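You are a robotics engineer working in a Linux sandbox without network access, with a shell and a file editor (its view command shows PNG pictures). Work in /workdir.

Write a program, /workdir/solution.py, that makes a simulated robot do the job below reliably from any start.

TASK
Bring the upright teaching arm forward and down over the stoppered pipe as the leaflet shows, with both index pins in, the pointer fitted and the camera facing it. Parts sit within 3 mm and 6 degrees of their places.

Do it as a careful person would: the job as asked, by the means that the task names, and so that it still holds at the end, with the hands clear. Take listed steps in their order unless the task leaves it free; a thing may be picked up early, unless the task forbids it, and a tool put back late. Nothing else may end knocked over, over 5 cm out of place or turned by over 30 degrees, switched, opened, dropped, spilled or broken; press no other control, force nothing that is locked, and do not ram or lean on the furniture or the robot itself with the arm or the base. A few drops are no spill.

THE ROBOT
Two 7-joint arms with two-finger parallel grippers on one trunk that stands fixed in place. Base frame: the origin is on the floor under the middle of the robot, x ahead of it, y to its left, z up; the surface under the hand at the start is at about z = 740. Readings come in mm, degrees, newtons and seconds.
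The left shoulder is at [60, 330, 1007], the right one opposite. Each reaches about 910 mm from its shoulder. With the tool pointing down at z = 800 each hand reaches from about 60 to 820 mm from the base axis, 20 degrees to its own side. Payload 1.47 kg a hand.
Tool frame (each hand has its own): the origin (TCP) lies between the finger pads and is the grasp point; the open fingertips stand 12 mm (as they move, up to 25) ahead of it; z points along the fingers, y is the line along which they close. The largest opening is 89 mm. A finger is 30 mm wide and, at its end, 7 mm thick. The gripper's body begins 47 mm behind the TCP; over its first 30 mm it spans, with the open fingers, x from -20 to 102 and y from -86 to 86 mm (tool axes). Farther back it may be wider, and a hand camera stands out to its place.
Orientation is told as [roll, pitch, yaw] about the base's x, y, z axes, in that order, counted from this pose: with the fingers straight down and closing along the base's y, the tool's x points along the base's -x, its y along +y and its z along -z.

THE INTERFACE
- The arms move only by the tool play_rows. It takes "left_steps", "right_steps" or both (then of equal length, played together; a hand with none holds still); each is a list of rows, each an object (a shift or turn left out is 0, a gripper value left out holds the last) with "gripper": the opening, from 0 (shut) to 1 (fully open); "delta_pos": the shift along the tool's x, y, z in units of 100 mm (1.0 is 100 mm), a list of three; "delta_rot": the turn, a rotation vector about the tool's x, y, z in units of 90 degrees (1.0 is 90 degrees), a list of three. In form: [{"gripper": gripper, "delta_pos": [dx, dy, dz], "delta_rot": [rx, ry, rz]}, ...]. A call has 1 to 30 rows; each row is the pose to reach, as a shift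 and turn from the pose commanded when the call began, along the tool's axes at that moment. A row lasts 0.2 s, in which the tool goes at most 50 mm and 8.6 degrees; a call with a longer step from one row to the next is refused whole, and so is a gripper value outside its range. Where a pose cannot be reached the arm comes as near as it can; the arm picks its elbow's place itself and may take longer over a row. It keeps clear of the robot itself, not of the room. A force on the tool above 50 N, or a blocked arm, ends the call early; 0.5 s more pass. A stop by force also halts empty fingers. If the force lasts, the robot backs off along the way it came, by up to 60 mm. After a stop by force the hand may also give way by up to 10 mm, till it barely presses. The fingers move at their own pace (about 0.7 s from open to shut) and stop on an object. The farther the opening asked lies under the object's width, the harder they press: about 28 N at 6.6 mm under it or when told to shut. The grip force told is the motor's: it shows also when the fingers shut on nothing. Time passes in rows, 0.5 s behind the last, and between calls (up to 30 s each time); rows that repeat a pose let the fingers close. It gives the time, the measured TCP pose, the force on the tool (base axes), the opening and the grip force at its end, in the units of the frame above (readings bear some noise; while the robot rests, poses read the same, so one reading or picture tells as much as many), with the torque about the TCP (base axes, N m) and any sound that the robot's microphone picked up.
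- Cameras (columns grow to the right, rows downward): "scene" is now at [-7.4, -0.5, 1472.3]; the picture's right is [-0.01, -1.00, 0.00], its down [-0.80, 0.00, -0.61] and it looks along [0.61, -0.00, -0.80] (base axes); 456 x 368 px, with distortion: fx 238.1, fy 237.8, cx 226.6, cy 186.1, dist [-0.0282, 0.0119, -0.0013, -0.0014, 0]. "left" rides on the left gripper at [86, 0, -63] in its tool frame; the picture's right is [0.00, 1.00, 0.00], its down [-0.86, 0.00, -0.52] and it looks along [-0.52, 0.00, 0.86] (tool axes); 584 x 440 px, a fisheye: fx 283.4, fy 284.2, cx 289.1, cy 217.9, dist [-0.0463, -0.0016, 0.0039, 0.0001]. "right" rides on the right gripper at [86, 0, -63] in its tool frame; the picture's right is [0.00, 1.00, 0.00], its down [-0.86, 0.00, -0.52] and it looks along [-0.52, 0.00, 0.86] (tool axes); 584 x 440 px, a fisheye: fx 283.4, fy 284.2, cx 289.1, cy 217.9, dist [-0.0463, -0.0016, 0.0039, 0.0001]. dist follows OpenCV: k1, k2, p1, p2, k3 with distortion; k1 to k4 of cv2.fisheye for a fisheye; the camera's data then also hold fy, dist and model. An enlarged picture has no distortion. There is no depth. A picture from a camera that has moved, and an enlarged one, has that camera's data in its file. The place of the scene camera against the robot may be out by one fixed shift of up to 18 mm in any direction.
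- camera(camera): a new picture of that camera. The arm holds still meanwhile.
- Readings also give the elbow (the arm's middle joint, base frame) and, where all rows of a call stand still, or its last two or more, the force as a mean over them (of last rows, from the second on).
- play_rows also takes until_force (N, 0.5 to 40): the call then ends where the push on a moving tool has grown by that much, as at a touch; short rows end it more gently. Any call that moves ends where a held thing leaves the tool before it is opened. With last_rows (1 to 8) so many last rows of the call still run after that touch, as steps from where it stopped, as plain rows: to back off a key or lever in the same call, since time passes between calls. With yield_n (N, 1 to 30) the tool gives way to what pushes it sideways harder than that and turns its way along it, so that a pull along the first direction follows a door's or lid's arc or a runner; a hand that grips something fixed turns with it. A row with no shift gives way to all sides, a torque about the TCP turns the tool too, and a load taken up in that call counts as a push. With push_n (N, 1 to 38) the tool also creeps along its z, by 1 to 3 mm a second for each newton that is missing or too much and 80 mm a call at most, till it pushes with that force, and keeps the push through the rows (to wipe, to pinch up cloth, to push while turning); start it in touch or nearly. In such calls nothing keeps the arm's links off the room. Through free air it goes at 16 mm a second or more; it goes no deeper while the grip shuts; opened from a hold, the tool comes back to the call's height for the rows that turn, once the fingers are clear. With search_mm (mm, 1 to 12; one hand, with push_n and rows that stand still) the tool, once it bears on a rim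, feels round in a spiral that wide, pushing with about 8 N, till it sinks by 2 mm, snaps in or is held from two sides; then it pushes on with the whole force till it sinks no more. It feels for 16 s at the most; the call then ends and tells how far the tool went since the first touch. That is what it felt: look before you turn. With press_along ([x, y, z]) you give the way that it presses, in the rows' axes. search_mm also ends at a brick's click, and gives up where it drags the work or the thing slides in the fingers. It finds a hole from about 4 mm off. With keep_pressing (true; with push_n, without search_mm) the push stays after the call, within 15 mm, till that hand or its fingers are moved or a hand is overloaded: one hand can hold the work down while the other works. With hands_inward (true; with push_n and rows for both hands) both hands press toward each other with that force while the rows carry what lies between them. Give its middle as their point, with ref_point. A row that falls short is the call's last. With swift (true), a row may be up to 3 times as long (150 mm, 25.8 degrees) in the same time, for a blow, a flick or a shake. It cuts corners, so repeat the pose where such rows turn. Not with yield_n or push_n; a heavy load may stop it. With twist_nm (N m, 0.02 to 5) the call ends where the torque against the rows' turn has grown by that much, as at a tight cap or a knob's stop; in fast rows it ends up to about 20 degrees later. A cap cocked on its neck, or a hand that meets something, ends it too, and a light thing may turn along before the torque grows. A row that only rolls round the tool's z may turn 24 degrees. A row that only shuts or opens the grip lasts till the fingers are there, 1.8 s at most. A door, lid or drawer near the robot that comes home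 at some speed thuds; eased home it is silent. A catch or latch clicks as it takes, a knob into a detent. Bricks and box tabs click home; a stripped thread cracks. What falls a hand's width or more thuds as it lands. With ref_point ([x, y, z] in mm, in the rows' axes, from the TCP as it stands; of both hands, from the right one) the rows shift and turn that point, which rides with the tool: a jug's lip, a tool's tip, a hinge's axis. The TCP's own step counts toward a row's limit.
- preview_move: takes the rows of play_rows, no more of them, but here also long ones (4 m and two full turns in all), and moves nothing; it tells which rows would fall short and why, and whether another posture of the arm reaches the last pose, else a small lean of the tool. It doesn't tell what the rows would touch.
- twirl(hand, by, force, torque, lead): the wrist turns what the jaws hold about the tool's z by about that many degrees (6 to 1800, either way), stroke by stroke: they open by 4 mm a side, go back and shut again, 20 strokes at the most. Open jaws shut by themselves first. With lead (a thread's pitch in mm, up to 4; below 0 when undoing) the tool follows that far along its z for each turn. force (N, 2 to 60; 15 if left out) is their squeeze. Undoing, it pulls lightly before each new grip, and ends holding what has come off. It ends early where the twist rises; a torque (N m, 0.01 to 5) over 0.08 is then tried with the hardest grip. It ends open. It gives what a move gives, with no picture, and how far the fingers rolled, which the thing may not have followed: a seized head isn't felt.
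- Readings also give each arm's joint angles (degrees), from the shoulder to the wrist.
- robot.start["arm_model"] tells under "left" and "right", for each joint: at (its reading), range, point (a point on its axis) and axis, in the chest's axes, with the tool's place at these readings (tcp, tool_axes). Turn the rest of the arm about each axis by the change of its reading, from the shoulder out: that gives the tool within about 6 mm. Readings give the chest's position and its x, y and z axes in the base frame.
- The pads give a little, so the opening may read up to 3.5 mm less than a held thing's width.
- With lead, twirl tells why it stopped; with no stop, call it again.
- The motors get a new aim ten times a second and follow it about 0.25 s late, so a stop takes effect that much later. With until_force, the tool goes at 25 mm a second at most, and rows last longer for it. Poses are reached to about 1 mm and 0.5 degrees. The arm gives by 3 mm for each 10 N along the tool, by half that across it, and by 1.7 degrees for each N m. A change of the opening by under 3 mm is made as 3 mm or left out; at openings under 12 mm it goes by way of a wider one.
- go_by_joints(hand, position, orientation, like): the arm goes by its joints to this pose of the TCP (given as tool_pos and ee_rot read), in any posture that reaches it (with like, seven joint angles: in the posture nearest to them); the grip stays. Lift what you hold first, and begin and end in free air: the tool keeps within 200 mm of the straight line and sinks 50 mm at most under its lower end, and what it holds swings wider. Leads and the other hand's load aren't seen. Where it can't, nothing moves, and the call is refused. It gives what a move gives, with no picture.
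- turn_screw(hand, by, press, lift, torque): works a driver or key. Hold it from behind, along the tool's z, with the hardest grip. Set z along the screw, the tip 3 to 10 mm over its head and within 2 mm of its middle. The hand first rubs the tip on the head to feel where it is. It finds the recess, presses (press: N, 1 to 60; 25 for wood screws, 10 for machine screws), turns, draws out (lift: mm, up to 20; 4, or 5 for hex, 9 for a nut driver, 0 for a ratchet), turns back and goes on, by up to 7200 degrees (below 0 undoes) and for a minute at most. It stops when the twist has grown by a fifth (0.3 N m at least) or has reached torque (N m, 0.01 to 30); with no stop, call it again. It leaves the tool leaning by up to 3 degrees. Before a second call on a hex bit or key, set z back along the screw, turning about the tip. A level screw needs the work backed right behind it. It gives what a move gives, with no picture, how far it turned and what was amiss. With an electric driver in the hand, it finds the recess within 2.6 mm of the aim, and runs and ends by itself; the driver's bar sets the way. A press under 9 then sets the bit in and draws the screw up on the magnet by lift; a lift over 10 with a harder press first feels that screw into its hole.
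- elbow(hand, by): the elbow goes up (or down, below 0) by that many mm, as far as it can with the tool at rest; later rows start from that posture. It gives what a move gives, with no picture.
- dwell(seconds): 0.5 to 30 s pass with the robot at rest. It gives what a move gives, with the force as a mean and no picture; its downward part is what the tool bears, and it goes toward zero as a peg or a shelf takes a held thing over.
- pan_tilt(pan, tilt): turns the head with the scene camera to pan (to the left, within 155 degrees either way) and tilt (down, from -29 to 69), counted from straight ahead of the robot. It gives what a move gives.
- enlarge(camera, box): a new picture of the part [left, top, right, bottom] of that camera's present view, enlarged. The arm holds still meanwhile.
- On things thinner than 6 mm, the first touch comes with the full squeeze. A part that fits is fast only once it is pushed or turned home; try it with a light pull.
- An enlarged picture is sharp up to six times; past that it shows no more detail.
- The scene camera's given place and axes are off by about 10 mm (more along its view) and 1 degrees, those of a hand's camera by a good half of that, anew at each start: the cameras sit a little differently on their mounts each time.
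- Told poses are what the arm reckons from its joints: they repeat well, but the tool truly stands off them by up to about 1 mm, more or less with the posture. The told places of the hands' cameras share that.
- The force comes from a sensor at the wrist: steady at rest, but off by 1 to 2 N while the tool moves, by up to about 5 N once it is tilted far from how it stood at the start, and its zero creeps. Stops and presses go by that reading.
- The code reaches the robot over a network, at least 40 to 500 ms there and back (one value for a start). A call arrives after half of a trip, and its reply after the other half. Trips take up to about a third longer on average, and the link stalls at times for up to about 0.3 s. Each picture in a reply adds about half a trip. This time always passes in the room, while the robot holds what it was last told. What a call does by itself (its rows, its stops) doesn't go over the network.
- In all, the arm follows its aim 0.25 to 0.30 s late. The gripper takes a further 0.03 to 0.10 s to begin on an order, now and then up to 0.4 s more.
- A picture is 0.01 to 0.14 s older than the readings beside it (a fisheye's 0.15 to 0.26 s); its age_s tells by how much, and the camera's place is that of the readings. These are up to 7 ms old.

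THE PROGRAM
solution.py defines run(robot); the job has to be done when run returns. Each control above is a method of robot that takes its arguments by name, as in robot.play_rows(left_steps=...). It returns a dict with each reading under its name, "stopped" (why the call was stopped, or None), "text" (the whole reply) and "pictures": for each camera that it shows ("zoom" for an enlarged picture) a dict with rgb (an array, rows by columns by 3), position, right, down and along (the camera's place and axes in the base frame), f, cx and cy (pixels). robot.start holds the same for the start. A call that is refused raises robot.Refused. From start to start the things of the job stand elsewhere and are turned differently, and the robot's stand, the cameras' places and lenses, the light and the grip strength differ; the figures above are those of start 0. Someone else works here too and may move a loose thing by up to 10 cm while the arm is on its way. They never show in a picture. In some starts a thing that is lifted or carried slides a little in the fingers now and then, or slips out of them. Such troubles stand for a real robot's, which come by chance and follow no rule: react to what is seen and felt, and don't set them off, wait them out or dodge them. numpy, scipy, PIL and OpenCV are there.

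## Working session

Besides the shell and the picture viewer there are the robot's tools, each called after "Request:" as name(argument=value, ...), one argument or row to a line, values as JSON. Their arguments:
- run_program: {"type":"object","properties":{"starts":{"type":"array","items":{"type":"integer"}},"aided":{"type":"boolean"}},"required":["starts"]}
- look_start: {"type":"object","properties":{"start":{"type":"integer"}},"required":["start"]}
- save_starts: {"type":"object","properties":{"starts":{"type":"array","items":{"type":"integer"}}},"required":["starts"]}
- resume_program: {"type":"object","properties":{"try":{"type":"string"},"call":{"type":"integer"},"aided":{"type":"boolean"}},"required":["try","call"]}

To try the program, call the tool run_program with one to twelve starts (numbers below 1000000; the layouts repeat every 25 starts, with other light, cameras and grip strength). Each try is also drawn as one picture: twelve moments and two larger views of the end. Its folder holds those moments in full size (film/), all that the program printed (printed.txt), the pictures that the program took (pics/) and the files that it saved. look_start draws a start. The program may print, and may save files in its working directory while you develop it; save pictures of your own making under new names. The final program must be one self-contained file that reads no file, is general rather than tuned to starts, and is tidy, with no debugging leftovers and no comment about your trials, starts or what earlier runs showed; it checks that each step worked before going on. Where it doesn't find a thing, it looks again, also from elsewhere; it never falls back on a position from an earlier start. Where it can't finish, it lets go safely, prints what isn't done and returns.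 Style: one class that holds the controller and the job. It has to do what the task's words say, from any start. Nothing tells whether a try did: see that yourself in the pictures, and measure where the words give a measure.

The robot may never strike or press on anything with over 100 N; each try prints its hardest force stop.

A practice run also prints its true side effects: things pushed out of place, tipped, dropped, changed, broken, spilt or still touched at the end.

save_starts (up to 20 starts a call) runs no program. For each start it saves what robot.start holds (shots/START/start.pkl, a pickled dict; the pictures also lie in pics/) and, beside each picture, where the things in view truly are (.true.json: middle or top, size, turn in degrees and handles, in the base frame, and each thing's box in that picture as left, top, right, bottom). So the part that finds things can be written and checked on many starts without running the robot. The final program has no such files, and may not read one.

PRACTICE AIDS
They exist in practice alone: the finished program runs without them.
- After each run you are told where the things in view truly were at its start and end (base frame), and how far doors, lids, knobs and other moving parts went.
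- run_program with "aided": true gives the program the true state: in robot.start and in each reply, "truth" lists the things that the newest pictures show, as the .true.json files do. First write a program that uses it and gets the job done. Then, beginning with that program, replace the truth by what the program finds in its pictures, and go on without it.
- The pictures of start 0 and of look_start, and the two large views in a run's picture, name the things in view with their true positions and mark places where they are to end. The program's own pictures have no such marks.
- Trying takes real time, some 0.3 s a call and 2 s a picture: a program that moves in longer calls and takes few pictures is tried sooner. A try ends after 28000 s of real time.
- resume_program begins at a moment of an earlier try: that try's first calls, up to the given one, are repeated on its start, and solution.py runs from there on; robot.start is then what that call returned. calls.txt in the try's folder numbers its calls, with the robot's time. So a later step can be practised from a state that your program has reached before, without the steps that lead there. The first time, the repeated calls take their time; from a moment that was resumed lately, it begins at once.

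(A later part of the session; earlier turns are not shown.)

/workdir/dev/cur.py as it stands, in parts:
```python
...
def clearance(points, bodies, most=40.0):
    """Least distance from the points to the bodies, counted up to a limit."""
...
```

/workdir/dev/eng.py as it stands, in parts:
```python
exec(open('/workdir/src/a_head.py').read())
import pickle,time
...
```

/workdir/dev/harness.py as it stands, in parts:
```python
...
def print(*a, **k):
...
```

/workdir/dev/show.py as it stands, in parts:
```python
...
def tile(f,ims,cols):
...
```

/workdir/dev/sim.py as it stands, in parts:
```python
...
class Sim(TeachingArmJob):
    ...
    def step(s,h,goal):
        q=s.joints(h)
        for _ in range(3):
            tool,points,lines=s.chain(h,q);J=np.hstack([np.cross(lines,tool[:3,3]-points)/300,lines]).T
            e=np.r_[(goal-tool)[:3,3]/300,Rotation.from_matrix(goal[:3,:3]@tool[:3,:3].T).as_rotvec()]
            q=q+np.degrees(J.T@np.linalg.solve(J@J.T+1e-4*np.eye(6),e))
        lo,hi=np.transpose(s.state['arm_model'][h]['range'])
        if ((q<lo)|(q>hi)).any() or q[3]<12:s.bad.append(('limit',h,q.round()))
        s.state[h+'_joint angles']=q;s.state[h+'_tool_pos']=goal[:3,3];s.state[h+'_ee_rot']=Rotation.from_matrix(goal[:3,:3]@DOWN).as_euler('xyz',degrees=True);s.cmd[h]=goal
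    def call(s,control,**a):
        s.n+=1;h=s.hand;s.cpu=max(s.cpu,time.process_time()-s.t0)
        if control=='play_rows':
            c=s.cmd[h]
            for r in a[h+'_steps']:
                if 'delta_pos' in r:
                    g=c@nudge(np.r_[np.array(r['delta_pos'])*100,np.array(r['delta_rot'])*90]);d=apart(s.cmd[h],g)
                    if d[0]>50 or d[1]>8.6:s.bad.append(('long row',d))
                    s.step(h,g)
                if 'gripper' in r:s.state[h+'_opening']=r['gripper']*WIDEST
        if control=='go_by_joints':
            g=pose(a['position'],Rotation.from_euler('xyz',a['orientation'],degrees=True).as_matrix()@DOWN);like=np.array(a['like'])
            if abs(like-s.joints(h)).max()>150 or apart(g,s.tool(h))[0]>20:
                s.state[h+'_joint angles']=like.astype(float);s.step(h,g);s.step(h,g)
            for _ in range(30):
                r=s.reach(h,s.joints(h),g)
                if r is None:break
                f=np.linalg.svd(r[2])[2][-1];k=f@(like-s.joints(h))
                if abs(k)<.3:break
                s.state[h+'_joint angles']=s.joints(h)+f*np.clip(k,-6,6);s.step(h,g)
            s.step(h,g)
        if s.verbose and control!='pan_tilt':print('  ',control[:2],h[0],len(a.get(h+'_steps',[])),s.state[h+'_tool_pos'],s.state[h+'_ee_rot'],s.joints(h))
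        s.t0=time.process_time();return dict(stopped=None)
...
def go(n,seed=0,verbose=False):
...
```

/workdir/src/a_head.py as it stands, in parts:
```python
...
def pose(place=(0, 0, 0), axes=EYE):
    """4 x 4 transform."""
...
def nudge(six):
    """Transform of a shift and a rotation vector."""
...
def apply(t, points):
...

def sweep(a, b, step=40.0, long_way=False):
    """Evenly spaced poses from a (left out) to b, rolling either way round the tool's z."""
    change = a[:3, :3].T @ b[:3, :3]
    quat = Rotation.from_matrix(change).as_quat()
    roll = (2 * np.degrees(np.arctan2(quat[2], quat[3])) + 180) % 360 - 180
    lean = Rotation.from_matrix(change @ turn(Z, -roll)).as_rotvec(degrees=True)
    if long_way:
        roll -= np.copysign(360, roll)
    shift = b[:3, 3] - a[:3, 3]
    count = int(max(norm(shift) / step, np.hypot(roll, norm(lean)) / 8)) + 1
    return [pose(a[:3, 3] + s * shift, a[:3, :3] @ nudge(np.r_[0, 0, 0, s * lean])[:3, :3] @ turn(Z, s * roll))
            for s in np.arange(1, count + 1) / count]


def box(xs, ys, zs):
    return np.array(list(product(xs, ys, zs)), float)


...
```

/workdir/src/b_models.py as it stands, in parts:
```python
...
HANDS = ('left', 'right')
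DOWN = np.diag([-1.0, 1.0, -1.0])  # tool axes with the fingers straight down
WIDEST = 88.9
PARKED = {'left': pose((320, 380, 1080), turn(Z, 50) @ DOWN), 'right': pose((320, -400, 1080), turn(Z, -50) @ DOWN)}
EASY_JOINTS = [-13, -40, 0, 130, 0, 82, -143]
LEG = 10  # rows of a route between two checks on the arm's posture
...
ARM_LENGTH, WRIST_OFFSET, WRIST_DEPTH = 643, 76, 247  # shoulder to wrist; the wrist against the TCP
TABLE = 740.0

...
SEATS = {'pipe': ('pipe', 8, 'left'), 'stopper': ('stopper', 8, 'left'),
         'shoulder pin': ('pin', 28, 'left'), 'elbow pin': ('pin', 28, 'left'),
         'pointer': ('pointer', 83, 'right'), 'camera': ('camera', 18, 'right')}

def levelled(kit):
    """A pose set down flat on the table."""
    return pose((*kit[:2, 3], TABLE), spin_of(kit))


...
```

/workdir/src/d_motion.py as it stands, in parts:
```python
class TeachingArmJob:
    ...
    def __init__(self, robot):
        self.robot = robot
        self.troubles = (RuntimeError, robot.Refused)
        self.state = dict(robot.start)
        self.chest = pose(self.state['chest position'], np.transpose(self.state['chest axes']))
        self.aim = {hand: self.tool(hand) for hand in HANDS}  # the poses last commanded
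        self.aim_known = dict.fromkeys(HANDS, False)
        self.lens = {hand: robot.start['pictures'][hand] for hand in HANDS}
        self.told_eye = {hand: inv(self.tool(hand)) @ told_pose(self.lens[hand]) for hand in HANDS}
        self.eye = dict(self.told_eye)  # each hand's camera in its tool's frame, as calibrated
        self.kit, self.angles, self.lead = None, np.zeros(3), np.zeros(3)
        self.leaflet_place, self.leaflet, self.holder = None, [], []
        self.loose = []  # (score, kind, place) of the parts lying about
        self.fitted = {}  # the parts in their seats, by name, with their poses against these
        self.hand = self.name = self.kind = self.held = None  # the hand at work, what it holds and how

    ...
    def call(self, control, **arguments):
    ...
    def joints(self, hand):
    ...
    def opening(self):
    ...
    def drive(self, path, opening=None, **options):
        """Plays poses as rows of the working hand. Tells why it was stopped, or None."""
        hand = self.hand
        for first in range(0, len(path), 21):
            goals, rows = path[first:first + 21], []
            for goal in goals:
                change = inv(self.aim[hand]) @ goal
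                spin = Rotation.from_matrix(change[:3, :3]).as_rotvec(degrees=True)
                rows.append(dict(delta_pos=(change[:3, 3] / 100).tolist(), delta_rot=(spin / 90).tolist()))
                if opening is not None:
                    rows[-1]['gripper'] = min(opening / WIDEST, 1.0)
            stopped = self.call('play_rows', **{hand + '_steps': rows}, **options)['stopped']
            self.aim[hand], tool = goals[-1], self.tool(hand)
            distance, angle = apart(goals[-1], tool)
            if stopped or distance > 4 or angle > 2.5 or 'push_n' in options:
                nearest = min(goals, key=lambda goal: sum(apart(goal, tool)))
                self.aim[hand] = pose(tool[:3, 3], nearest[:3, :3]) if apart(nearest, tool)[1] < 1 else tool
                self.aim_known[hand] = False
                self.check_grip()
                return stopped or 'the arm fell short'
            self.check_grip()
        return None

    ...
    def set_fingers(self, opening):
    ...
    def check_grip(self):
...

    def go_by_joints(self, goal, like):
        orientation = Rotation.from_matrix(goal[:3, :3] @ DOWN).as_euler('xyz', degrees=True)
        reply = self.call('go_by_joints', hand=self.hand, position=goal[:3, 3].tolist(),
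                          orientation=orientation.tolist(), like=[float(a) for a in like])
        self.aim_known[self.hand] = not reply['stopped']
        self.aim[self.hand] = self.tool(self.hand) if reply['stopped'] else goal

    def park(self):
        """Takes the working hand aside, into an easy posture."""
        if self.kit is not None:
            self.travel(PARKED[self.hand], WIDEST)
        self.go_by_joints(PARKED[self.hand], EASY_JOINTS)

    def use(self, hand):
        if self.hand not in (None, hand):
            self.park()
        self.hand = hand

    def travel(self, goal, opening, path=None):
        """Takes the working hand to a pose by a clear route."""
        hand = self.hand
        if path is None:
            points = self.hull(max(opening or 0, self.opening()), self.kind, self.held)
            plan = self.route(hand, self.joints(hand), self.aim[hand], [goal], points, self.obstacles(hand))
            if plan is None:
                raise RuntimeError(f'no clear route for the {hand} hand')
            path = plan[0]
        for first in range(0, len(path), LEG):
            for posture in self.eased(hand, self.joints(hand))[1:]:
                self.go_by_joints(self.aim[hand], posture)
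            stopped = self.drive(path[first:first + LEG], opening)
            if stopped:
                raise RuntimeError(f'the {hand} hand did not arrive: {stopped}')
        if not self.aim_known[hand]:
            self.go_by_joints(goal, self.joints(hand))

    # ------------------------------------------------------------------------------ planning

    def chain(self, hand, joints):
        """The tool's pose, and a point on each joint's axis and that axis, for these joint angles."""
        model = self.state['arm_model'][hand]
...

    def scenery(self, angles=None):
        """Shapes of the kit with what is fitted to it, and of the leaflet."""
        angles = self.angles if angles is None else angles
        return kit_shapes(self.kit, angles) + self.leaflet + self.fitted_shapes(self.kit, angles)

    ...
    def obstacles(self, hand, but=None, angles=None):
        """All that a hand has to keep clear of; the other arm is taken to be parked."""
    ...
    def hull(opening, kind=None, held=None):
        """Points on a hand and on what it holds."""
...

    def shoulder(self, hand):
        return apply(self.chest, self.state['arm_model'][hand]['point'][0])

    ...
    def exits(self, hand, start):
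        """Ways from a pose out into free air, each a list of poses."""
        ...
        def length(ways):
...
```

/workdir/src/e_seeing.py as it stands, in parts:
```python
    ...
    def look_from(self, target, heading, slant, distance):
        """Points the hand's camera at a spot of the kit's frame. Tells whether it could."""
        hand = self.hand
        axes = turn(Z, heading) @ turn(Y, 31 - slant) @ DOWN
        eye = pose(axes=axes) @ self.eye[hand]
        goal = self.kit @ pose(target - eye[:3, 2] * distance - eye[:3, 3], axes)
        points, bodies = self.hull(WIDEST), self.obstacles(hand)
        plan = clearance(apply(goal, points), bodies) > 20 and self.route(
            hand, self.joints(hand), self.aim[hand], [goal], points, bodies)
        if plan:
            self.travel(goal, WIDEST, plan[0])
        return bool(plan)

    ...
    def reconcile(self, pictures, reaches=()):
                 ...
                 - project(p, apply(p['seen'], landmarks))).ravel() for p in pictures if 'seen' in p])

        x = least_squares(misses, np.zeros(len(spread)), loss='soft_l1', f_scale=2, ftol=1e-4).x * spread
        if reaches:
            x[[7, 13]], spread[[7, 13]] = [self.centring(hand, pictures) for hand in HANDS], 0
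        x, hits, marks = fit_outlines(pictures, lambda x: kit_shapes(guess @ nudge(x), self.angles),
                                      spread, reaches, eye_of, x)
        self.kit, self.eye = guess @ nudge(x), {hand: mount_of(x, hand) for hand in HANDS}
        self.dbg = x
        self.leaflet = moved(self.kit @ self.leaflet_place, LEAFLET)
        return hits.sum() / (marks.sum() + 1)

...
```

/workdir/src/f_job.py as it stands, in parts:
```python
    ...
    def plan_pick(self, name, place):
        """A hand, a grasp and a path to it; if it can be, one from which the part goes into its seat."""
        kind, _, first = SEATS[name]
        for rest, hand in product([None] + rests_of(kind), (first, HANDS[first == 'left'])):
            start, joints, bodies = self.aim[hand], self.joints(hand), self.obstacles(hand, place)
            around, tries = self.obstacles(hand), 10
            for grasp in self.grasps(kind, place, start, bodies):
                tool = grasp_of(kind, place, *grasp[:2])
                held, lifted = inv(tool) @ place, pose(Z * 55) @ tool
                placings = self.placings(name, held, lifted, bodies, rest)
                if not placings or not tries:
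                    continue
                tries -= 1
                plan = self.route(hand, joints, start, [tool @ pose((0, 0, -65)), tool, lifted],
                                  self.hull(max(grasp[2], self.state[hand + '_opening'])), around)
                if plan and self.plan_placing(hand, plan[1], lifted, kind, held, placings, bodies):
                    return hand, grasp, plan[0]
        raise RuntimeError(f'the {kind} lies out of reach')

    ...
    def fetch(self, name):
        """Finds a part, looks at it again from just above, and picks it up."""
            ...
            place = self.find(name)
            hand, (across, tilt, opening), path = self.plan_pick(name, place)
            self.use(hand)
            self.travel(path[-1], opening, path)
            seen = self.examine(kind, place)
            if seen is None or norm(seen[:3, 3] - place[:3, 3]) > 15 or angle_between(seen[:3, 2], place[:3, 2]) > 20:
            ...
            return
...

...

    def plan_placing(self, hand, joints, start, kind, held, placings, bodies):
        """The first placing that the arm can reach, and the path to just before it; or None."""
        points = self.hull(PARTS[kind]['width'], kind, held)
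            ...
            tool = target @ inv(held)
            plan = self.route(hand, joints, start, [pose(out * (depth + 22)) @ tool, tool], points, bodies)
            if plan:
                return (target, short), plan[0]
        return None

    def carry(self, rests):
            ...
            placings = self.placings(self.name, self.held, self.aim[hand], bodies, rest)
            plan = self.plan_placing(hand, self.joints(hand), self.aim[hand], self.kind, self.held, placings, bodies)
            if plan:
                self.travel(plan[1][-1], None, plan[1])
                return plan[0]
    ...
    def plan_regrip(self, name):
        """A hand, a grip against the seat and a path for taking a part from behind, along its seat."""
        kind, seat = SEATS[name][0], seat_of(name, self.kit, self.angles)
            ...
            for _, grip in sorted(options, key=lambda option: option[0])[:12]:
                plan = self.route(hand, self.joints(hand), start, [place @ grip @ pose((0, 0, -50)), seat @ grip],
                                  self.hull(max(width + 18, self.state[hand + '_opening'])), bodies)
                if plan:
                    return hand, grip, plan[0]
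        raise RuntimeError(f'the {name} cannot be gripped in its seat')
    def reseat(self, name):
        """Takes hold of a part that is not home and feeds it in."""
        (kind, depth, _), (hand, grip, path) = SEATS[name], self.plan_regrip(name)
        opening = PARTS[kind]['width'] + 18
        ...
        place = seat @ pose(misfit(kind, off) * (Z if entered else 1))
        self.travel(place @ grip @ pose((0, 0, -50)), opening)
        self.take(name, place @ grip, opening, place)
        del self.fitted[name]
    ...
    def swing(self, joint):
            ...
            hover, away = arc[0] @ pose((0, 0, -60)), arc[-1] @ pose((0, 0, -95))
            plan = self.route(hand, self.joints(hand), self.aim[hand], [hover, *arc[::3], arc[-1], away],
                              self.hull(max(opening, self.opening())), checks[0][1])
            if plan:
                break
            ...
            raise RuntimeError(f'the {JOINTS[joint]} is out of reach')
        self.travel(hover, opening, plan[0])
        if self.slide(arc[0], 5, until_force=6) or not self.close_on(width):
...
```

```bash
cd /workdir; export OMP_NUM_THREADS=1; cat > dev/why.py <<'E'
import sys
exec(open('/workdir/dev/sim.py').read().split("if __name__")[0])
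_f=Sim.follow;_r=Sim.reach;_ro=Sim.route
def reach(s,h,j,g):
    r=_r(s,h,j,g)
    if r is None:s.last=(j,g)
    return r
def follow(s,h,j,p,o):
    r=_f(s,h,j,p,o)
    if r is None:print('    follow fails',len(p),s.last[0],s.last[1][:3,3],Rotation.from_matrix(s.last[1][:3,:3]@DOWN).as_euler('xyz',degrees=True))
    else:print('    follow ok',len(p),r[0],clearance(r[1],s.bb,80))
    return r
def route(s,h,j,st,g,p,b):
    s.bb=b;r=_ro(s,h,j,st,g,p,b);print('  route',h,g[0][:3,3],Rotation.from_matrix(g[0][:3,:3]@DOWN).as_euler('xyz',degrees=True),r is not None);return r
Sim.reach=reach;Sim.follow=follow;Sim.route=route
print(go(int(sys.argv[1]),int(sys.argv[2]),True))
E
python3 dev/why.py 1 0 | awk '/STEP swing \(0/,0' | tail -n +14 | head -24; python3 dev/why.py 0 0 | awk '/STEP true_up/,0' | tail -12;  python3 dev/why.py 1 0 | head -16
```

```text
    follow fails 22 [ -71. -109.   94.  103.   24.    5.  -65.] [603. 116. 883.] [ 90. -54. -90.]
    follow fails 48 [ 30. -28.  19. 155. -67.  32. 156.] [389. -59. 968.] [-51.  25. 109.]
    follow fails 23 [ -71. -109.   95.  105.   23.    4.  -57.] [603. 112. 879.] [ 90. -50. -90.]
    follow fails 48 [ 17. -20.  26. 141. -70.  30. 166.] [ 467.  -31. 1032.] [-58.  14.  98.]
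    follow fails 24 [ -71. -109.   94.  104.   23.    5.  -64.] [603. 116. 883.] [ 90. -54. -90.]
    follow fails 27 [ -71. -109.   94.  103.   24.    5.  -65.] [603. 116. 883.] [ 90. -54. -90.]
  route right [543. 160. 897.] [  0. -90.   0.] False
    follow fails 22 [ -55. -106.   97.  116.   65.   13.   30.] [532. 132. 906.] [  55.   82. -125.]
    follow fails 33 [   4.  -50.    4.  149.    1.   64. -168.] [ 370. -274. 1039.] [ -1. -20.   2.]
    follow fails 27 [ -33. -104.   98.  132.   65.   22.   23.] [422. 104. 915.] [  55.   74. -124.]
    follow fails 38 [   4.  -55.    4.  151.    1.   67. -168.] [ 346. -274. 1039.] [ -1. -20.   2.]
    follow fails 27 [ -60. -105.   86.  111.   61.   17.   34.] [ 543.  160. 1007.] [-180.   90.    0.]
    follow fails 38 [   4.  -50.    4.  145.    1.   67. -168.] [ 370. -274. 1064.] [ -1. -20.   2.]
    follow fails 27 [ -58. -102.   98.  113.   30.    8.   67.] [543. 160. 897.] [-180.   90.    0.]
    follow fails 32 [ -60. -105.   85.  110.   63.   18.   33.] [ 543.  160. 1007.] [-180.   90.    0.]
  route right [543. 160. 897.] [180.  90.   0.] False
    follow fails 18 [ -53. -100.  100.  124.   15.    1.  -85.] [530. 125. 896.] [ 140.  -85. -140.]
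    follow fails 43 [ 16. -20.  23. 150. -85.  25. 158.] [451. -72. 965.] [-52.  32. 113.]
    follow fails 21 [-53. -99.  99. 125.  15.   1. -86.] [530. 125. 902.] [ 140.  -85. -140.]
    follow fails 46 [ 17. -21.  22. 150. -84.  26. 157.] [451. -72. 969.] [-52.  32. 113.]
    follow fails 23 [ -63. -107.   86.  108.    9.   11.  -86.] [544. 160. 961.] [180. -80. 180.]
    follow fails 48 [  4. -25.  36. 145. -74.  24. 164.] [ 462.  -45. 1029.] [-61.  21. 101.]
    follow fails 26 [ -37. -108.  100.  124.   14.   17.  -81.] [433. 160. 890.] [-180.  -80.  180.]
    follow fails 24 [ -54. -100.   99.  124.   16.    2.  -87.] [531. 127. 902.] [ 145.  -85. -144.]
Giving up: no clear route for the right hand. Not done: shoulder pin, elbow pin, pointer, camera.
    follow fails 22 [  29.  -24.   -3.  160. -115.   26.   86.] [ 435. -193.  945.] [  47.   30. -115.]
    follow fails 33 [  44.   27.    7.  140. -129.   84.  168.] [505. -66. 862.] [-69.  82. 111.]
    follow fails 25 [  28.  -28.   -3.  160. -108.   24.   77.] [ 435. -193.  966.] [  47.   30. -115.]
    follow fails 36 [  44.   20.    8.  142. -128.   81.  164.] [505. -66. 896.] [-69.  82. 111.]
    follow fails 26 [  47.   25.   10.  145. -124.   88.  169.] [433. -55. 855.] [180.  90.   0.]
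    follow fails 37 [  47.   25.   10.  145. -124.   88.  169.] [433. -55. 855.] [180.  90.   0.]
    follow fails 30 [  44.   27.    7.  140. -129.   84.  168.] [511. -94. 861.] [180.  90.   0.]
    follow fails 29 [  37.  -35.    1.  168. -105.   34.   89.] [ 393. -176.  956.] [  49.   37. -117.]
  route right [ 320. -400. 1080.] [  0.   0. -50.] False
The hand could not be taken clear: no clear route for the right hand.
0/0 5s cpu1 n111 pipe:l0 stop:l-15 shou:l0 |  
[('pin', array([463.,  69., 748.])), ('pin', array([448.,  -7., 748.])), ('pipe', array([462., 191., 758.])), ('stopper', array([663., 287., 752.])), ('camera', array([ 585., -149.,  751.])), ('pointer', array([ 439., -132.,  838.]))]
STEP prepare ()
   go l 0 [ 320.  380. 1080.] [ 0.  0. 50.] [ -13.  -42.    1.  134.    1.   88. -142.]
   go r 0 [ 320. -400. 1080.] [  0.   0. -50.] [ -13.  -41.   -1.  133.   -1.   88. -144.]
    follow ok 13 [  39.   -2.    7.  113.  -11.   60. -129.] 80
  route right [ 438.   11. 1022.] [  0. -14.   0.] True
   pl r 10 [ 427.  -26. 1027.] [  1. -13.  -5.] [   3.  -10.   38.  118.   -3.   60. -133.]
   go r 0 [ 427.  -26. 1027.] [  1. -13.  -5.] [  20.   -8.   22.  118.   -6.   60. -131.]
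   go r 0 [ 427.  -26. 1027.] [  1. -13.  -5.] [  38.   -8.    5.  118.   -9.   60. -128.]
   pl r 3 [ 438.   11. 1022.] [  0. -14.   0.] [  39.   -2.    7.  113.  -11.   60. -129.]
    follow ok 7 [ 49.   9.  16. 123. -71.  49. -65.] 80
  route right [402. 102. 930.] [  0. -49.   0.] True
   pl r 7 [402. 102. 930.] [  0. -49.   0.] [ 49.   9.  16. 123. -71.  49. -65.]
    follow ok 6 [ 45.  31.  13.  98. -68.  45. -77.] 46.39248136010488
    follow fails 48 [  45.   15.   18.  117.  -72.   48. -161.] [433. 118. 919.] [-47.   9.  98.]
    follow ok 9 [ 44.  31.  13.  98. -68.  45. -77.] 33.191835924425675Traceback (most recent call last):
  File "/workdir/dev/why.py", line 16, in <module>
    print(go(int(sys.argv[1]),int(sys.argv[2]),True))
          ~~^^^^^^^^^^^^^^^^^^^^^^^^^^^^^^^^^^^^^^^^
  File "<string>", line 109, in go
  File "<string>", line 1505, in work
  File "<string>", line 86, in persist
  File "<string>", line 1442, in swing
  File "/workdir/dev/why.py", line 14, in route
    s.bb=b;r=_ro(s,h,j,st,g,p,b);print('  route',h,g[0][:3,3],Rotation.from_matrix(g[0][:3,:3]@DOWN).as_euler('xyz',degrees=True),r is not None);return r
             ~~~^^^^^^^^^^^^^^^^
  File "<string>", line 788, in route
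  File "/workdir/dev/why.py", line 10, in follow
    if r is None:print('    follow fails',len(p),s.last[0],s.last[1][:3,3],Rotation.from_matrix(s.last[1][:3,:3]@DOWN).as_euler('xyz',degrees=True))
                 ~~~~~^^^^^^^^^^^^^^^^^^^^^^^^^^^^^^^^^^^^^^^^^^^^^^^^^^^^^^^^^^^^^^^^^^^^^^^^^^^^^^^^^^^^^^^^^^^^^^^^^^^^^^^^^^^^^^^^^^^^^^^^^^^^^^
BrokenPipeError: [Errno 32] Broken pipe
```

```bash
cd /workdir; export OMP_NUM_THREADS=1; cp -r src dev/src_v1; python3 - <<'E'
p='src/d_motion.py';s=open(p).read()
s=s.replace("        self.aim_known = dict.fromkeys(HANDS, False)\n","").replace("                self.aim_known[hand] = False\n","")
old=s[s.index("    def go_by_joints(self"):s.index("    def scenery(")]
s=s.replace(old,'''    def go_by_joints(self, goal, like):
        orientation = Rotation.from_matrix(goal[:3, :3] @ DOWN).as_euler('xyz', degrees=True)
        stopped = self.call('go_by_joints', hand=self.hand, position=goal[:3, 3].tolist(),
                            orientation=orientation.tolist(), like=[float(a) for a in like])['stopped']
        self.aim[self.hand] = self.tool(self.hand) if stopped else goal
        self.check_grip()
        if stopped:
            raise RuntimeError(f'the {self.hand} hand did not arrive: {stopped}')

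    def travel(self, route, opening=None):
        """Takes the working hand along a route, and then sets its fingers."""
        hand, (goal, corners, _) = self.hand, route
        postures = np.vstack([np.linspace(a, b, int(abs((b - a) * LEVERS).max() / 500) + 2)[1:]
                              for a, b in zip(corners, corners[1:])])
        for tool, posture in zip([*self.chain(hand, postures)[0][:-1], goal], postures):
            self.go_by_joints(tool, posture)
        if opening is not None and abs(opening - self.opening()) > 1.5:
            self.set_fingers(opening)

    def park(self):
        """Takes the working hand aside."""
        hand, points = self.hand, self.hull(self.opening(), self.kind, self.held)
        route = self.route(hand, self.joints(hand), [PARKED[hand]], points, self.obstacles(hand))
        if route is None:
            raise RuntimeError(f'there is no clear way out for the {hand} hand')
        self.travel(route)

    def use(self, hand):
        if self.hand not in (None, hand):
            self.park()
        self.hand = hand

    # ------------------------------------------------------------------------------ planning

    def chain(self, hand, postures):
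        """For rows of joint angles: the tool's pose, a point on each joint's axis, and that axis."""
        model = self.state['arm_model'][hand]
        frames, points, lines = np.tile(self.chest, (len(postures), 1, 1)), [], []
        axes, origin = frames[:, :3, :3], frames[:, :3, 3]
        for point, axis, angles in zip(model['point'], model['axis'], (postures - model['at']).T):
            points.append(origin + axes @ point)
            lines.append(axes @ axis)
            axes[:] = axes @ Rotation.from_rotvec(np.outer(angles, axis), degrees=True).as_matrix()
            origin[:] = points[-1] - axes @ point
        tools = frames @ pose(model['tcp'], np.transpose(model['tool_axes']))
        return tools, np.stack(points, 1), np.stack(lines, 1)

    def solve(self, hand, postures, goal, rounds, locked=()):
        """Takes rows of joint angles to a pose of the tool by least steps, as the robot does.

        Gives them, and which of them got there.
        """
        for _ in range(rounds):
            tools, points, lines = self.chain(hand, postures)
            slopes = np.dstack([np.cross(lines, tools[:, None, :3, 3] - points) / 300, lines])
            slopes[:, locked] = 0
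            spins = Rotation.from_matrix(goal[:3, :3] @ tools[:, :3, :3].swapaxes(1, 2)).as_rotvec()
            misses = np.c_[(goal - tools)[:, :3, 3] / 300, spins]
            steps = np.degrees(slopes @ np.linalg.solve(
                slopes.swapaxes(1, 2) @ slopes + 1e-4 * np.eye(6), misses[..., None]))[..., 0]
            postures = postures + steps * 30 / np.maximum(abs(steps).max(1, keepdims=True), 30)
        return postures, norm(misses, axis=1) < 0.01

    def links(self, hand, postures):
        """For rows of joint angles: the tool's pose, and points along the middle of forearm and wrist."""
        tools, points, _ = self.chain(hand, postures)
        forearm = np.linspace(points[:, 3], points[:, 5], 8, axis=1)
        wrist = tools[:, None, :3, 3] - tools[:, None, :3, 2] * [[195], [260]]
        return tools, np.hstack([forearm, wrist])

    def postures(self, hand, goals, bodies):
        """The postures at the first goal from which the tool can go straight on through the others.

        Each comes with its cost and with the posture at the last goal.
        """
        seeds = [(30 - elbow, 25, elbow, 100, wrist, 60, roll) for elbow, wrist, roll
                 in product(range(-55, 40, 15), (-100, 0, 100), (-120, 0, 120))]
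        first, there = self.solve(hand, np.array(seeds, float), goals[0], 14, [2])
        first = (first[there] + 180) % 360 - 180
        first = first[((first > JOINT_LIMITS[0]) & (first < JOINT_LIMITS[1])).all(1)]
        if not len(first):
            return []
        stages, good = [first[np.unique(first[:, 2:5:2].round(-1), axis=0, return_index=True)[1]]], True
        for goal in (t for a, b in zip(goals, goals[1:]) for t in sweep(a, b)):
            stage, there = self.solve(hand, stages[-1], goal, 3)
            good &= there & (abs(stage - stages[-1]).max(1) < 20)
            stages.append(stage)
        options = []
        for way in np.stack(stages, 1)[np.broadcast_to(good, len(stages[0]))]:
            margins = np.minimum(way - JOINT_LIMITS[0], JOINT_LIMITS[1] - way).min(0)
            room = clearance(self.links(hand, way)[1], bodies, 90)
            if margins.min() > 0 and room > LINK_RADIUS + 5:
                cost = np.maximum(25 - margins, 0).sum() + abs(way[0, 2] + 10) / 3 - 2 * room
                options.append((cost, way[0], way[-1]))
        return options

''')
old=s[s.index("    def shoulder(self"):]
s=s.replace(old,'''    def exits(self, hand, posture):
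        """Ways from a posture out into free air, each a list of postures."""
        (start,), ((shoulder, *_),), _ = self.chain(hand, posture[None])
        x, y, z = apply(inv(self.kit), start[:3, 3])
        high, front, side = max(z + 20, 150), min(x - 20, -190), max(y, 220) if y > -60 else min(y, -400)
        ways = [[posture]]
        for places in ([(x, y, high)], [(front, y, z)], [(x, y, high), (front, y, high)],
                       [(x, y, high + 110)], [(x, y, high + 110), (front, y, high + 110)],
                       [(x, side, high)], [(x, side, high), (front, side, high)]):
            way = [posture]
            for place, inward in product(apply(self.kit, places), [None]):
                for inward in (0, 0.05, 0.12):
                    goal = pose(place + inward * (shoulder - place) * (1, 1, 0), start[:3, :3])
                    (station,), (there,) = self.solve(hand, way[-1][None], goal, 5)
                    if there and ((station > np.minimum(JOINT_LIMITS[0], posture) - 2)
                                  & (station < np.maximum(JOINT_LIMITS[1], posture) + 2)).all():
                        way.append(station)
                        break
            if len(way) > len(places):
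                ways.append(way)
        return ways

    def route(self, hand, joints, goals, points, bodies):
        """A clear way from a posture to the first goal, from which the tool can go on through the others.

        Gives that goal, the postures on the way to it and the posture at the last goal; or None.
        """
        options = self.postures(hand, goals, bodies)
        options.sort(key=lambda option: option[0] + length([joints, option[1]]) / 40)
        ends = [(t[:3, 3], clearance(apply(t, points), bodies) - 2)
                for t in (self.chain(hand, joints[None])[0][0], goals[0])]

        def clear(corners, wanted):
            postures = np.vstack([np.linspace(a, b, int(length([a, b]) / 16) + 2)
                                  for a, b in zip(corners, corners[1:] or corners)])
            tools, links = self.links(hand, postures)
            clouds = points @ tools[:, :3, :3].swapaxes(1, 2) + tools[:, None, :3, 3]
            needs = np.min([np.where(norm(tools[:, :3, 3] - end, axis=1) < 70, min(room, wanted), wanted)
                            for end, room in ends], 0)
            away = np.min([norm((tools[:, :3, 3] - end)[:, :2], axis=1) for end, _ in ends], 0) > 90
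            return (clouds[away, :, 2].min(initial=np.inf) > TABLE + 5 * wanted
                    and clearance(links, bodies, 80) > LINK_RADIUS + wanted / 4
                    and all(clearance(clouds[needs == need], bodies, need) >= need for need in set(needs) if need > 0))

        starts = self.exits(hand, joints) if options else []
        for wanted in (20, 9):
            outs = [way for way in starts if clear(way, wanted)]
            for _, first, last in options[:3]:
                ins = [way[::-1] for way in self.exits(hand, first) if clear(way, wanted)]
                for out, hub, back in sorted(product(outs, ([], [EASY_JOINTS]), ins),
                                             key=lambda ways: length(sum(ways, [])))[:60]:
                    if clear(out[-1:] + hub + back[:1], wanted):
                        return goals[0], out + hub + back, last
        return None
''').replace("""            for place, inward in product(apply(self.kit, places), [None]):
""","""            for place in apply(self.kit, places):
""")
open(p,'w').write(s)

p='src/b_models.py';s=open(p).read()
old=s[s.index("EASY_JOINTS ="):s.index("TABLE = 740")]
s=s.replace(old,'''EASY_JOINTS = np.array([-13, -42, 0, 133, 0, 88, -143.0])  # either arm as it is parked
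JOINT_LIMITS = np.array([(-90, -75, -75, 36, -165, 15, -169), (125, 95, 75, 152, 165, 150, 169)])
LEVERS = np.array([12, 12, 10, 10, 6, 6, 3])  # about how far a degree of each joint moves the hand
LINK_RADIUS = 55
''')
s=s.replace('''def levelled(kit):''','''def length(postures):
    """A measure of the way through some postures, with a little added for each stop."""
    return (norm(np.diff(postures, axis=0) * LEVERS, axis=1) + 30).sum()


def levelled(kit):''')
open(p,'w').write(s)

p='src/a_head.py';s=open(p).read()
old=s[s.index("def sweep("):s.index("def box(")]
s=s.replace(old,'''def sweep(a, b, step=40.0):
    """Evenly spaced poses from a (left out) to b."""
    shift = b[:3, 3] - a[:3, 3]
    spin = Rotation.from_matrix(a[:3, :3].T @ b[:3, :3]).as_rotvec(degrees=True)
    count = int(max(norm(shift) / step, norm(spin) / 8)) + 1
    return [pose(share * shift) @ a @ nudge(np.r_[0, 0, 0, share * spin])
            for share in np.arange(1, count + 1) / count]


''')
open(p,'w').write(s)

p='src/e_seeing.py';s=open(p).read()
s=s.replace('''        plan = clearance(apply(goal, points), bodies) > 20 and self.route(
            hand, self.joints(hand), self.aim[hand], [goal], points, bodies)
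        if plan:
            self.travel(goal, WIDEST, plan[0])
        return bool(plan)''','''        route = (clearance(apply(goal, points), bodies) > 20
                 and self.route(hand, self.joints(hand), [goal], points, bodies))
        if route:
            self.travel(route, WIDEST)
        return bool(route)''')
s=s.replace("        self.dbg = x\n","")
open(p,'w').write(s)

p='src/f_job.py';s=open(p).read()
def rep(a,b):
    global s
    assert a in s,a
    s=s.replace(a,b)
rep('''                plan = self.route(hand, joints, start, [tool @ pose((0, 0, -65)), tool, lifted],
                                  self.hull(max(grasp[2], self.state[hand + '_opening'])), around)
                if plan and self.plan_placing(hand, plan[1], lifted, kind, held, placings, bodies):
                    return hand, grasp, plan[0]''','''                route = self.route(hand, joints, [tool @ pose((0, 0, -65)), tool, lifted],
                                   self.hull(max(grasp[2], self.state[hand + '_opening'])), around)
                if route and self.plan_placing(hand, route[2], kind, held, placings, bodies):
                    return hand, grasp, route''')
rep("A hand, a grasp and a path to it","A hand, a grasp and a route to it")
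rep("hand, (across, tilt, opening), path = self.plan_pick","hand, (across, tilt, opening), route = self.plan_pick")
rep("self.travel(path[-1], opening, path)\n            seen","self.travel(route, opening)\n            seen")
rep('''    def plan_placing(self, hand, joints, start, kind, held, placings, bodies):
        """The first placing that the arm can reach, and the path to just before it; or None."""''','''    def plan_placing(self, hand, joints, kind, held, placings, bodies):
        """The first placing that the arm can reach, and the route to just before it; or None."""''')
rep('''            plan = self.route(hand, joints, start, [pose(out * (depth + 22)) @ tool, tool], points, bodies)
            if plan:
                return (target, short), plan[0]''','''            route = self.route(hand, joints, [pose(out * (depth + 22)) @ tool, tool], points, bodies)
            if route:
                return (target, short), route''')
rep("self.plan_placing(hand, self.joints(hand), self.aim[hand], self.kind,","self.plan_placing(hand, self.joints(hand), self.kind,")
rep("self.travel(plan[1][-1], None, plan[1])","self.travel(plan[1])")
rep("a grip against the seat and a path for","a grip against the seat and a route for")
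rep('''                plan = self.route(hand, self.joints(hand), start, [place @ grip @ pose((0, 0, -50)), seat @ grip],
                                  self.hull(max(width + 18, self.state[hand + '_opening'])), bodies)
                if plan:
                    return hand, grip, plan[0]''','''                route = self.route(hand, self.joints(hand), [place @ grip @ pose((0, 0, -50)), seat @ grip],
                                   self.hull(max(width + 18, self.state[hand + '_opening'])), bodies)
                if route:
                    return hand, grip, route''')
rep("(hand, grip, path) = SEATS","(hand, grip, route) = SEATS")
rep("self.travel(path[-1], opening, path)\n        seat","self.travel(route, opening)\n        seat")
rep("        self.travel(place @ grip @ pose((0, 0, -50)), opening)\n","")
rep('''            plan = self.route(hand, self.joints(hand), self.aim[hand], [hover, *arc[::3], arc[-1], away],
                              self.hull(max(opening, self.opening())), checks[0][1])
            if plan:''','''            route = self.route(hand, self.joints(hand), [hover, *arc[::3], arc[-1], away],
                               self.hull(max(opening, self.opening())), checks[0][1])
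            if route:''')
rep("self.travel(hover, opening, plan[0])","self.travel(route, opening)")
rep('''            self.hand = hand
            self.park()
''','''            self.hand = hand
            self.go_by_joints(PARKED[hand], EASY_JOINTS)
''')
open(p,'w').write(s)

p='dev/sim.py';s=open(p).read()
a=s.index("        q=s.joints(h)\n        for _ in range(3)");b=s.index("        lo,hi=")
s=s[:a]+"        (q,),(ok,)=s.solve(h,s.joints(h)[None],goal,4)\n        if not ok:s.bad.append(('ik',h,goal[:3,3]))\n"+s[b:]
s=s.replace("q[3]<12","q[3]<28")
a=s.index("            if abs(like-s.joints(h))");b=s.index("        if s.verbose and control")
s=s[:a]+"            s.state[h+'_joint angles']=like.astype(float);s.step(h,g)\n"+s[b:]
open(p,'w').write(s)
E
./build.sh dev; python3 dev/sim.py 0
```

```text
0/0 10s cpu1 n207 pipe:l0 stop:l-15 shou:l0 elbo:l0 short16.5 poin:r0 came:r40 down came:l-20 down came:r0 | OK 
1/0 9s cpu2 n193 pipe:l0 stop:l0 shou:l0 elbo:l0 short16.5 poin:r0 came:r-20 down came:r0 | OK 
2/0 7s cpu1 n185 nolook l 70 nolook l 250 pipe:l0 stop:l0 shou:l0 elbo:l0 short16.5 poin:r0 came:r-20 down came:r0 | OK 
3/0 6s cpu0 n174 nolook l 70 nolook l 250 pipe:l0 stop:l0 shou:l0 elbo:l0 short16.5 poin:r0 came:r0 | OK 
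4/0 12s cpu2 n214 pipe:l0 stop:l0 shou:l0 elbo:l0 short16.5 poin:r0 came:r0 down came:r-20 down came:r0 | OK 
5/0 6s cpu0 n162 nolook l 70 nolook l 250 pipe:l0 stop:l0 shou:l0 elbo:l0 short16.5 poin:r0 came:r15 | OK 
6/0 8s cpu2 n205 pipe:l0 stop:l0 shou:l0 elbo:l0 short16.5 poin:r0 came:r0 down came:r-20 down came:r0 | OK 
7/0 13s cpu1 n173 nolook l 70 nolook l 250 pipe:l0 stop:l0 shou:l0 elbo:l0 short16.5 poin:r0 came:r40 down came:r-20 down came:l0 | Giving up: there is no clear way out for the right hand. Not done: camera.
The hand could not be tak 
8/0 8s cpu2 n194 pipe:l0 stop:l0 shou:l0 elbo:l0 short16.5 poin:r0 came:r-20 down came:r0 | OK [('ik', 'right', array([423.,  26., 802.])), ('ik', 'right', array([423.,  35., 805.]))]
9/0 7s cpu1 n206 nolook l 70 nolook l 250 pipe:l0 stop:l0 shou:l0 elbo:l0 short16.5 poin:r0 came:r0 down came:r40 down came:r0 | OK 
10/0 6s cpu0 n192 pipe:l0 stop:l0 shou:l0 elbo:l0 short16.5 poin:r0 came:r-20 down came:r0 | OK 
11/0 5s cpu2 n106 pipe:l0 stop:l0 | Giving up: the pin lies out of reach. Not done: shoulder pin, elbow pin, pointer, camera. 
```

```bash
cd /workdir; export OMP_NUM_THREADS=1; cat > dev/why.py <<'E'
import sys
exec(open('/workdir/dev/sim.py').read().split("if __name__")[0])
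_p=Sim.postures;_ro=Sim.route;_pl=Sim.placings;_g=Sim.grasps
def postures(s,h,g,b):
    r=_p(s,h,g,b);s.np=[(round(c),a.round().tolist()) for c,a,_ in sorted(r,key=lambda o:o[0])][:1];return r
def route(s,h,j,g,p,b):
    r=_ro(s,h,j,g,p,b);print('  route',h,g[0][:3,3],Rotation.from_matrix(g[0][:3,:3]@DOWN).as_euler('xyz',degrees=True),r is not None and len(r[1]),s.np);return r
def grasps(s,*a):
    r=_g(s,*a);print('  grasps',[(x[0].round(1).tolist()[:2],x[1],int(x[2])) for x in r[:8]]);return r
Sim.postures=postures;Sim.route=route;Sim.grasps=grasps
print(go(int(sys.argv[1]),int(sys.argv[2]),True))
E
python3 dev/why.py 11 0 > /tmp/o; head -1 /tmp/o; awk '/STEP install ..shoul/,0' /tmp/o | head -12;  python3 dev/why.py 7 0 >/tmp/o; head -1 /tmp/o; awk '/STEP install ..cam/,0' /tmp/o | cut -c1-150 | head -70
```

```text
[('pin', array([551., 241., 748.])), ('pin', array([461.,  98., 748.])), ('pipe', array([425., 275., 758.])), ('stopper', array([687., 410., 752.])), ('camera', array([ 403., -139.,  800.])), ('pointer', array([ 561., -174.,  838.]))]
STEP install ('shoulder pin',)
  grasps []
  grasps []
  grasps []
  grasps []
Giving up: the pin lies out of reach. Not done: shoulder pin, elbow pin, pointer, camera.
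  route right [ 320. -400. 1080.] [  0.   0. -50.] 2 [(-174, [0.0, -42.0, -10.0, 133.0, -7.0, 88.0, -137.0])]
   go r 0 [ 476. -387. 1017.] [  65.  -22. -158.] [ 27.  -6.  -4. 133. -65.  85.  14.]
   go r 0 [ 320. -400. 1080.] [  0.   0. -50.] [   0.  -42.  -10.  133.   -7.   88. -137.]
11/0 5s cpu2 n106 pipe:l0 stop:l0 |  
[('pin', array([516., 129., 748.])), ('pin', array([469., -82., 748.])), ('pipe', array([440., 121., 758.])), ('stopper', array([475., -27., 752.])), ('camera', array([ 474., -228.,  751.])), ('pointer', array([ 543., -249.,  838.]))]
STEP install ('camera',)
  grasps [([-0.9, -0.4], 40, 70), ([-0.9, -0.4], 40, 59), ([0.9, 0.4], -40, 70), ([0.9, 0.4], -40, 59), ([0.9, 0.4], -20, 59), ([-0.9, -0.4], 20, 59)]
  grasps [([-0.9, -0.4], 40, 70), ([-0.9, -0.4], 40, 59), ([0.9, 0.4], -40, 70), ([-0.9, -0.4], 20, 59), ([0.9, 0.4], -40, 59), ([0.9, 0.4], -20, 59)]
  grasps [([-0.9, -0.4], 40, 70), ([-0.9, -0.4], 40, 59), ([0.9, 0.4], -40, 70), ([0.9, 0.4], -40, 59), ([0.9, 0.4], -20, 59), ([-0.9, -0.4], 20, 59)]
  grasps [([-0.9, -0.4], 40, 70), ([-0.9, -0.4], 40, 59), ([0.9, 0.4], -40, 70), ([-0.9, -0.4], 20, 59), ([0.9, 0.4], -40, 59), ([0.9, 0.4], -20, 59)]
  grasps [([-0.9, -0.4], 40, 70), ([-0.9, -0.4], 40, 59), ([0.9, 0.4], -40, 70), ([0.9, 0.4], -40, 59), ([0.9, 0.4], -20, 59), ([-0.9, -0.4], 20, 59)]
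  route right [ 456. -182.  819.] [  0.  40. 112.] 3 [(-174, [47.0, 15.0, -10.0, 130.0, -44.0, 57.0, 137.0])]
  route right [421. -13. 791.] [ -0.  40. 105.] 4 [(-180, [63.0, 36.0, -10.0, 101.0, -26.0, 72.0, 143.0])]
   go r 0 [ 525. -137.  977.] [  14.  -15. -127.] [ 39.  12.  -9. 101. -17.  76. -20.]
   go r 0 [ 456. -182. 1000.] [ -0.  40. 112.] [ 48.  -3.  -8. 120. -39.  80. 121.]
   go r 0 [ 456. -182.  819.] [  0.  40. 112.] [ 47.  15. -10. 130. -44.  57. 137.]
   pl r 1 [ 456. -182.  819.] [  0.  40. 112.] [ 47.  15. -10. 130. -44.  57. 137.]
   pl r 3 [ 461. -194.  803.] [  0.  40. 112.] [ 46.  16. -11. 131. -46.  54. 138.]
   pl r 13 [ 472. -221.  769.] [  0.  40. 112.] [ 44.  21. -13. 132. -50.  48. 141.]
   pl r 8 [ 472. -221.  824.] [ -0.  40. 112.] [ 44.  12. -13. 133. -47.  54. 135.]
  route right [421. -13. 791.] [ -0.  40. 105.] 4 [(-180, [63.0, 36.0, -10.0, 101.0, -26.0, 72.0, 143.0])]
   go r 0 [ 472. -221.  890.] [ -0.  40. 112.] [ 45.   4. -12. 131. -44.  62. 128.]
   go r 0 [421. -13. 890.] [ -0.  40. 105.] [ 64.  27. -10.  98. -26.  83. 138.]
   go r 0 [421. -13. 791.] [ -0.  40. 105.] [ 63.  36. -10. 101. -26.  72. 143.]
   pl r 4 [421. -13. 775.] [ -0.  40. 105.] [ 63.  38. -10. 101. -26.  70. 144.]
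   pl r 14 [421. -13. 765.] [  0.  40. 105.] [ 63.  39. -10. 101. -26.  70. 144.]
   pl r 1 [421. -13. 765.] [  0.  40. 105.] [ 63.  39. -10. 101. -26.  70. 144.]
   pl r 1 [421. -13. 765.] [  0.  40. 105.] [ 63.  39. -10. 101. -26.  70. 144.]
   pl r 8 [410.  28. 815.] [  0.  40. 105.] [ 65.  38.  -9.  93. -24.  79. 143.]
  grasps [([-1.0, -0.3], 40, 70), ([-1.0, -0.3], 20, 70), ([-1.0, -0.3], 0, 70), ([-1.0, -0.3], -20, 70), ([1.0, 0.3], -20, 70), ([1.0, 0.3], 40, 70),
  grasps [([-1.0, -0.3], 0, 70), ([-1.0, -0.3], 20, 70), ([-1.0, -0.3], -20, 70), ([-1.0, -0.3], 40, 70), ([1.0, 0.3], 0, 70), ([1.0, 0.3], 20, 70), (
  grasps [([-1.0, -0.3], 40, 70), ([-1.0, -0.3], 20, 70), ([-1.0, -0.3], 0, 70), ([-1.0, -0.3], -20, 70), ([1.0, 0.3], -20, 70), ([1.0, 0.3], 40, 70),
  route right [430. -44. 830.] [  0. -20. 105.] 3 [(-165, [42.0, 10.0, -10.0, 132.0, 35.0, 38.0, 79.0])]
  route right [418.  -3. 825.] [  0.  70. 105.] 3 [(-145, [79.0, 58.0, -25.0, 76.0, -26.0, 101.0, 138.0])]
   go r 0 [410.  28. 890.] [ -0.  40. 105.] [ 66.  32.  -9.  90. -24.  87. 139.]
   go r 0 [430. -44. 830.] [  0. -20. 105.] [ 42.  10. -10. 132.  35.  38.  79.]
   pl r 1 [430. -44. 830.] [  0. -20. 105.] [ 42.  10. -10. 132.  35.  38.  79.]
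   pl r 3 [428. -38. 811.] [  0. -20. 105.] [ 42.  12.  -9. 132.  38.  35.  77.]
   pl r 13 [424. -23. 768.] [  0. -20. 105.] [ 42.  19.  -6. 131.  45.  30.  72.]
   pl r 8 [424. -23. 823.] [  0. -20. 105.] [ 44.  11.  -9. 131.  36.  36.  80.]
  route right [418.  -3. 825.] [  0.  70. 105.] 3 [(-145, [79.0, 58.0, -25.0, 76.0, -26.0, 101.0, 138.0])]
   go r 0 [ 441. -198.  982.] [ -15.    9. -147.] [ 15. -15.  -4. 132.  18.  62. -31.]
   go r 0 [ 320. -390. 1086.] [  1.  -1. -50.] [ -13.  -42.    0.  133.    0.   88. -143.]
   go r 0 [ 412. -316. 1048.] [  -4.  -24. -120.] [ 11. -10.   2. 113. -15.  95. -46.]
   go r 0 [ 467. -167.  959.] [ 48.  -3. 170.] [ 36.  23.   3.  94. -30. 103.  52.]
   go r 0 [418.  -3. 825.] [  0.  70. 105.] [ 60.  55.   5.  74. -44. 110. 149.]
   pl r 4 [418.  -3. 809.] [  0.  70. 105.] [ 60.  57.   5.  74. -44. 109. 150.]
   pl r 14 [418.  -3. 799.] [  0.  70. 105.] [ 60.  59.   5.  73. -44. 109. 150.]
   pl r 1 [418.  -3. 799.] [  0.  70. 105.] [ 60.  59.   5.  73. -44. 109. 150.]
   pl r 1 [418.  -3. 799.] [  0.  70. 105.] [ 60.  59.   5.  73. -44. 109. 150.]
   pl r 8 [403.  56. 821.] [  0.  70. 105.] [ 65.  69.   4.  51. -44. 119. 144.]
  grasps [([-1.0, -0.3], 0, 70), ([1.0, 0.3], 0, 70), ([-1.0, -0.3], 15, 70), ([-1.0, -0.3], -15, 70), ([1.0, 0.3], 15, 70), ([1.0, 0.3], -15, 70)]
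  route right [423. -20. 879.] [  0.   0. 105.] False [(-179, [50.0, 8.0, -10.0, 123.0, 2.0, 49.0, 114.0])]
  route right [428. -38. 877.] [ -0. -15. 105.] False [(-171, [43.0, 4.0, -10.0, 130.0, 22.0, 44.0, 93.0])]
  route right [428. -38. 877.] [  0.  15. -75.] False [(-171, [43.0, 4.0, -10.0, 130.0, 22.0, 44.0, -87.0])]
  grasps [([-1.0, -0.3], 0, 70), ([1.0, 0.3], 0, 70), ([-1.0, -0.3], 15, 70), ([-1.0, -0.3], -15, 70), ([1.0, 0.3], 15, 70), ([1.0, 0.3], -15, 70)]
  route left [423. -20. 879.] [  0.   0. 105.] 2 [(-180, [53.0, 12.0, -10.0, 117.0, 3.0, 51.0, -33.0])]
  route left [ 668. -155.  866.] [ 0.  0. 90.] False []
  route left [428. -38. 877.] [ -0. -15. 105.] 2 [(-180, [56.0, 25.0, -10.0, 97.0, -3.0, 71.0, -27.0])]
  route left [ 668. -156.  866.] [  0. -15.  90.] False []
  route left [428. -38. 877.] [  0.  15. -75.] 2 [(-171, [56.0, 25.0, -10.0, 97.0, -3.0, 71.0, 153.0])]
  route left [ 668. -156.  866.] [  0.  15. -90.] False []
  grasps [([-1.0, -0.3], 0, 70), ([1.0, 0.3], 0, 70), ([-1.0, -0.3], 15, 70), ([-1.0, -0.3], -15, 70), ([1.0, 0.3], 15, 70), ([1.0, 0.3], -15, 70)]
  route right [423. -20. 879.] [  0.   0. 105.] False [(-179, [50.0, 8.0, -10.0, 123.0, 2.0, 49.0, 114.0])]
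  route right [423. -20. 879.] [  0.   0. -75.] False [(-179, [50.0, 8.0, -10.0, 123.0, 2.0, 49.0, -66.0])]
  route right [418.  -2. 877.] [  0.  15. 105.] False [(-180, [57.0, 15.0, -10.0, 113.0, -12.0, 61.0, 129.0])]
  route right [428. -38. 877.] [ -0. -15. 105.] False [(-171, [43.0, 4.0, -10.0, 130.0, 22.0, 44.0, 93.0])]
  route right [428. -38. 877.] [  0.  15. -75.] False [(-171, [43.0, 4.0, -10.0, 130.0, 22.0, 44.0, -87.0])]
  route right [418.  -2. 877.] [  0. -15. -75.] False [(-180, [57.0, 15.0, -10.0, 113.0, -12.0, 61.0, -51.0])]
  grasps [([-1.0, -0.3], 0, 70), ([1.0, 0.3], 0, 70), ([-1.0, -0.3], 15, 70), ([-1.0, -0.3], -15, 70), ([1.0, 0.3], 15, 70), ([1.0, 0.3], -15, 70)]
  route left [423. -20. 879.] [  0.   0. 105.] 2 [(-180, [53.0, 12.0, -10.0, 117.0, 3.0, 51.0, -33.0])]
  route left [423. -20. 836.] [  0.   0. 105.] 2 [(-180, [54.0, 17.0, -10.0, 119.0, 4.0, 45.0, -34.0])]
  route right [ 320. -400. 1080.] [  0.   0. -50.] False [(-174, [0.0, -42.0, -10.0, 133.0, -7.0, 88.0, -137.0])]
Giving up: there is no clear way out for the right hand. Not done: camera.
  route right [ 320. -400. 1080.] [  0.   0. -50.] False [(-174, [0.0, -42.0, -10.0, 133.0, -7.0, 88.0, -137.0])]
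```

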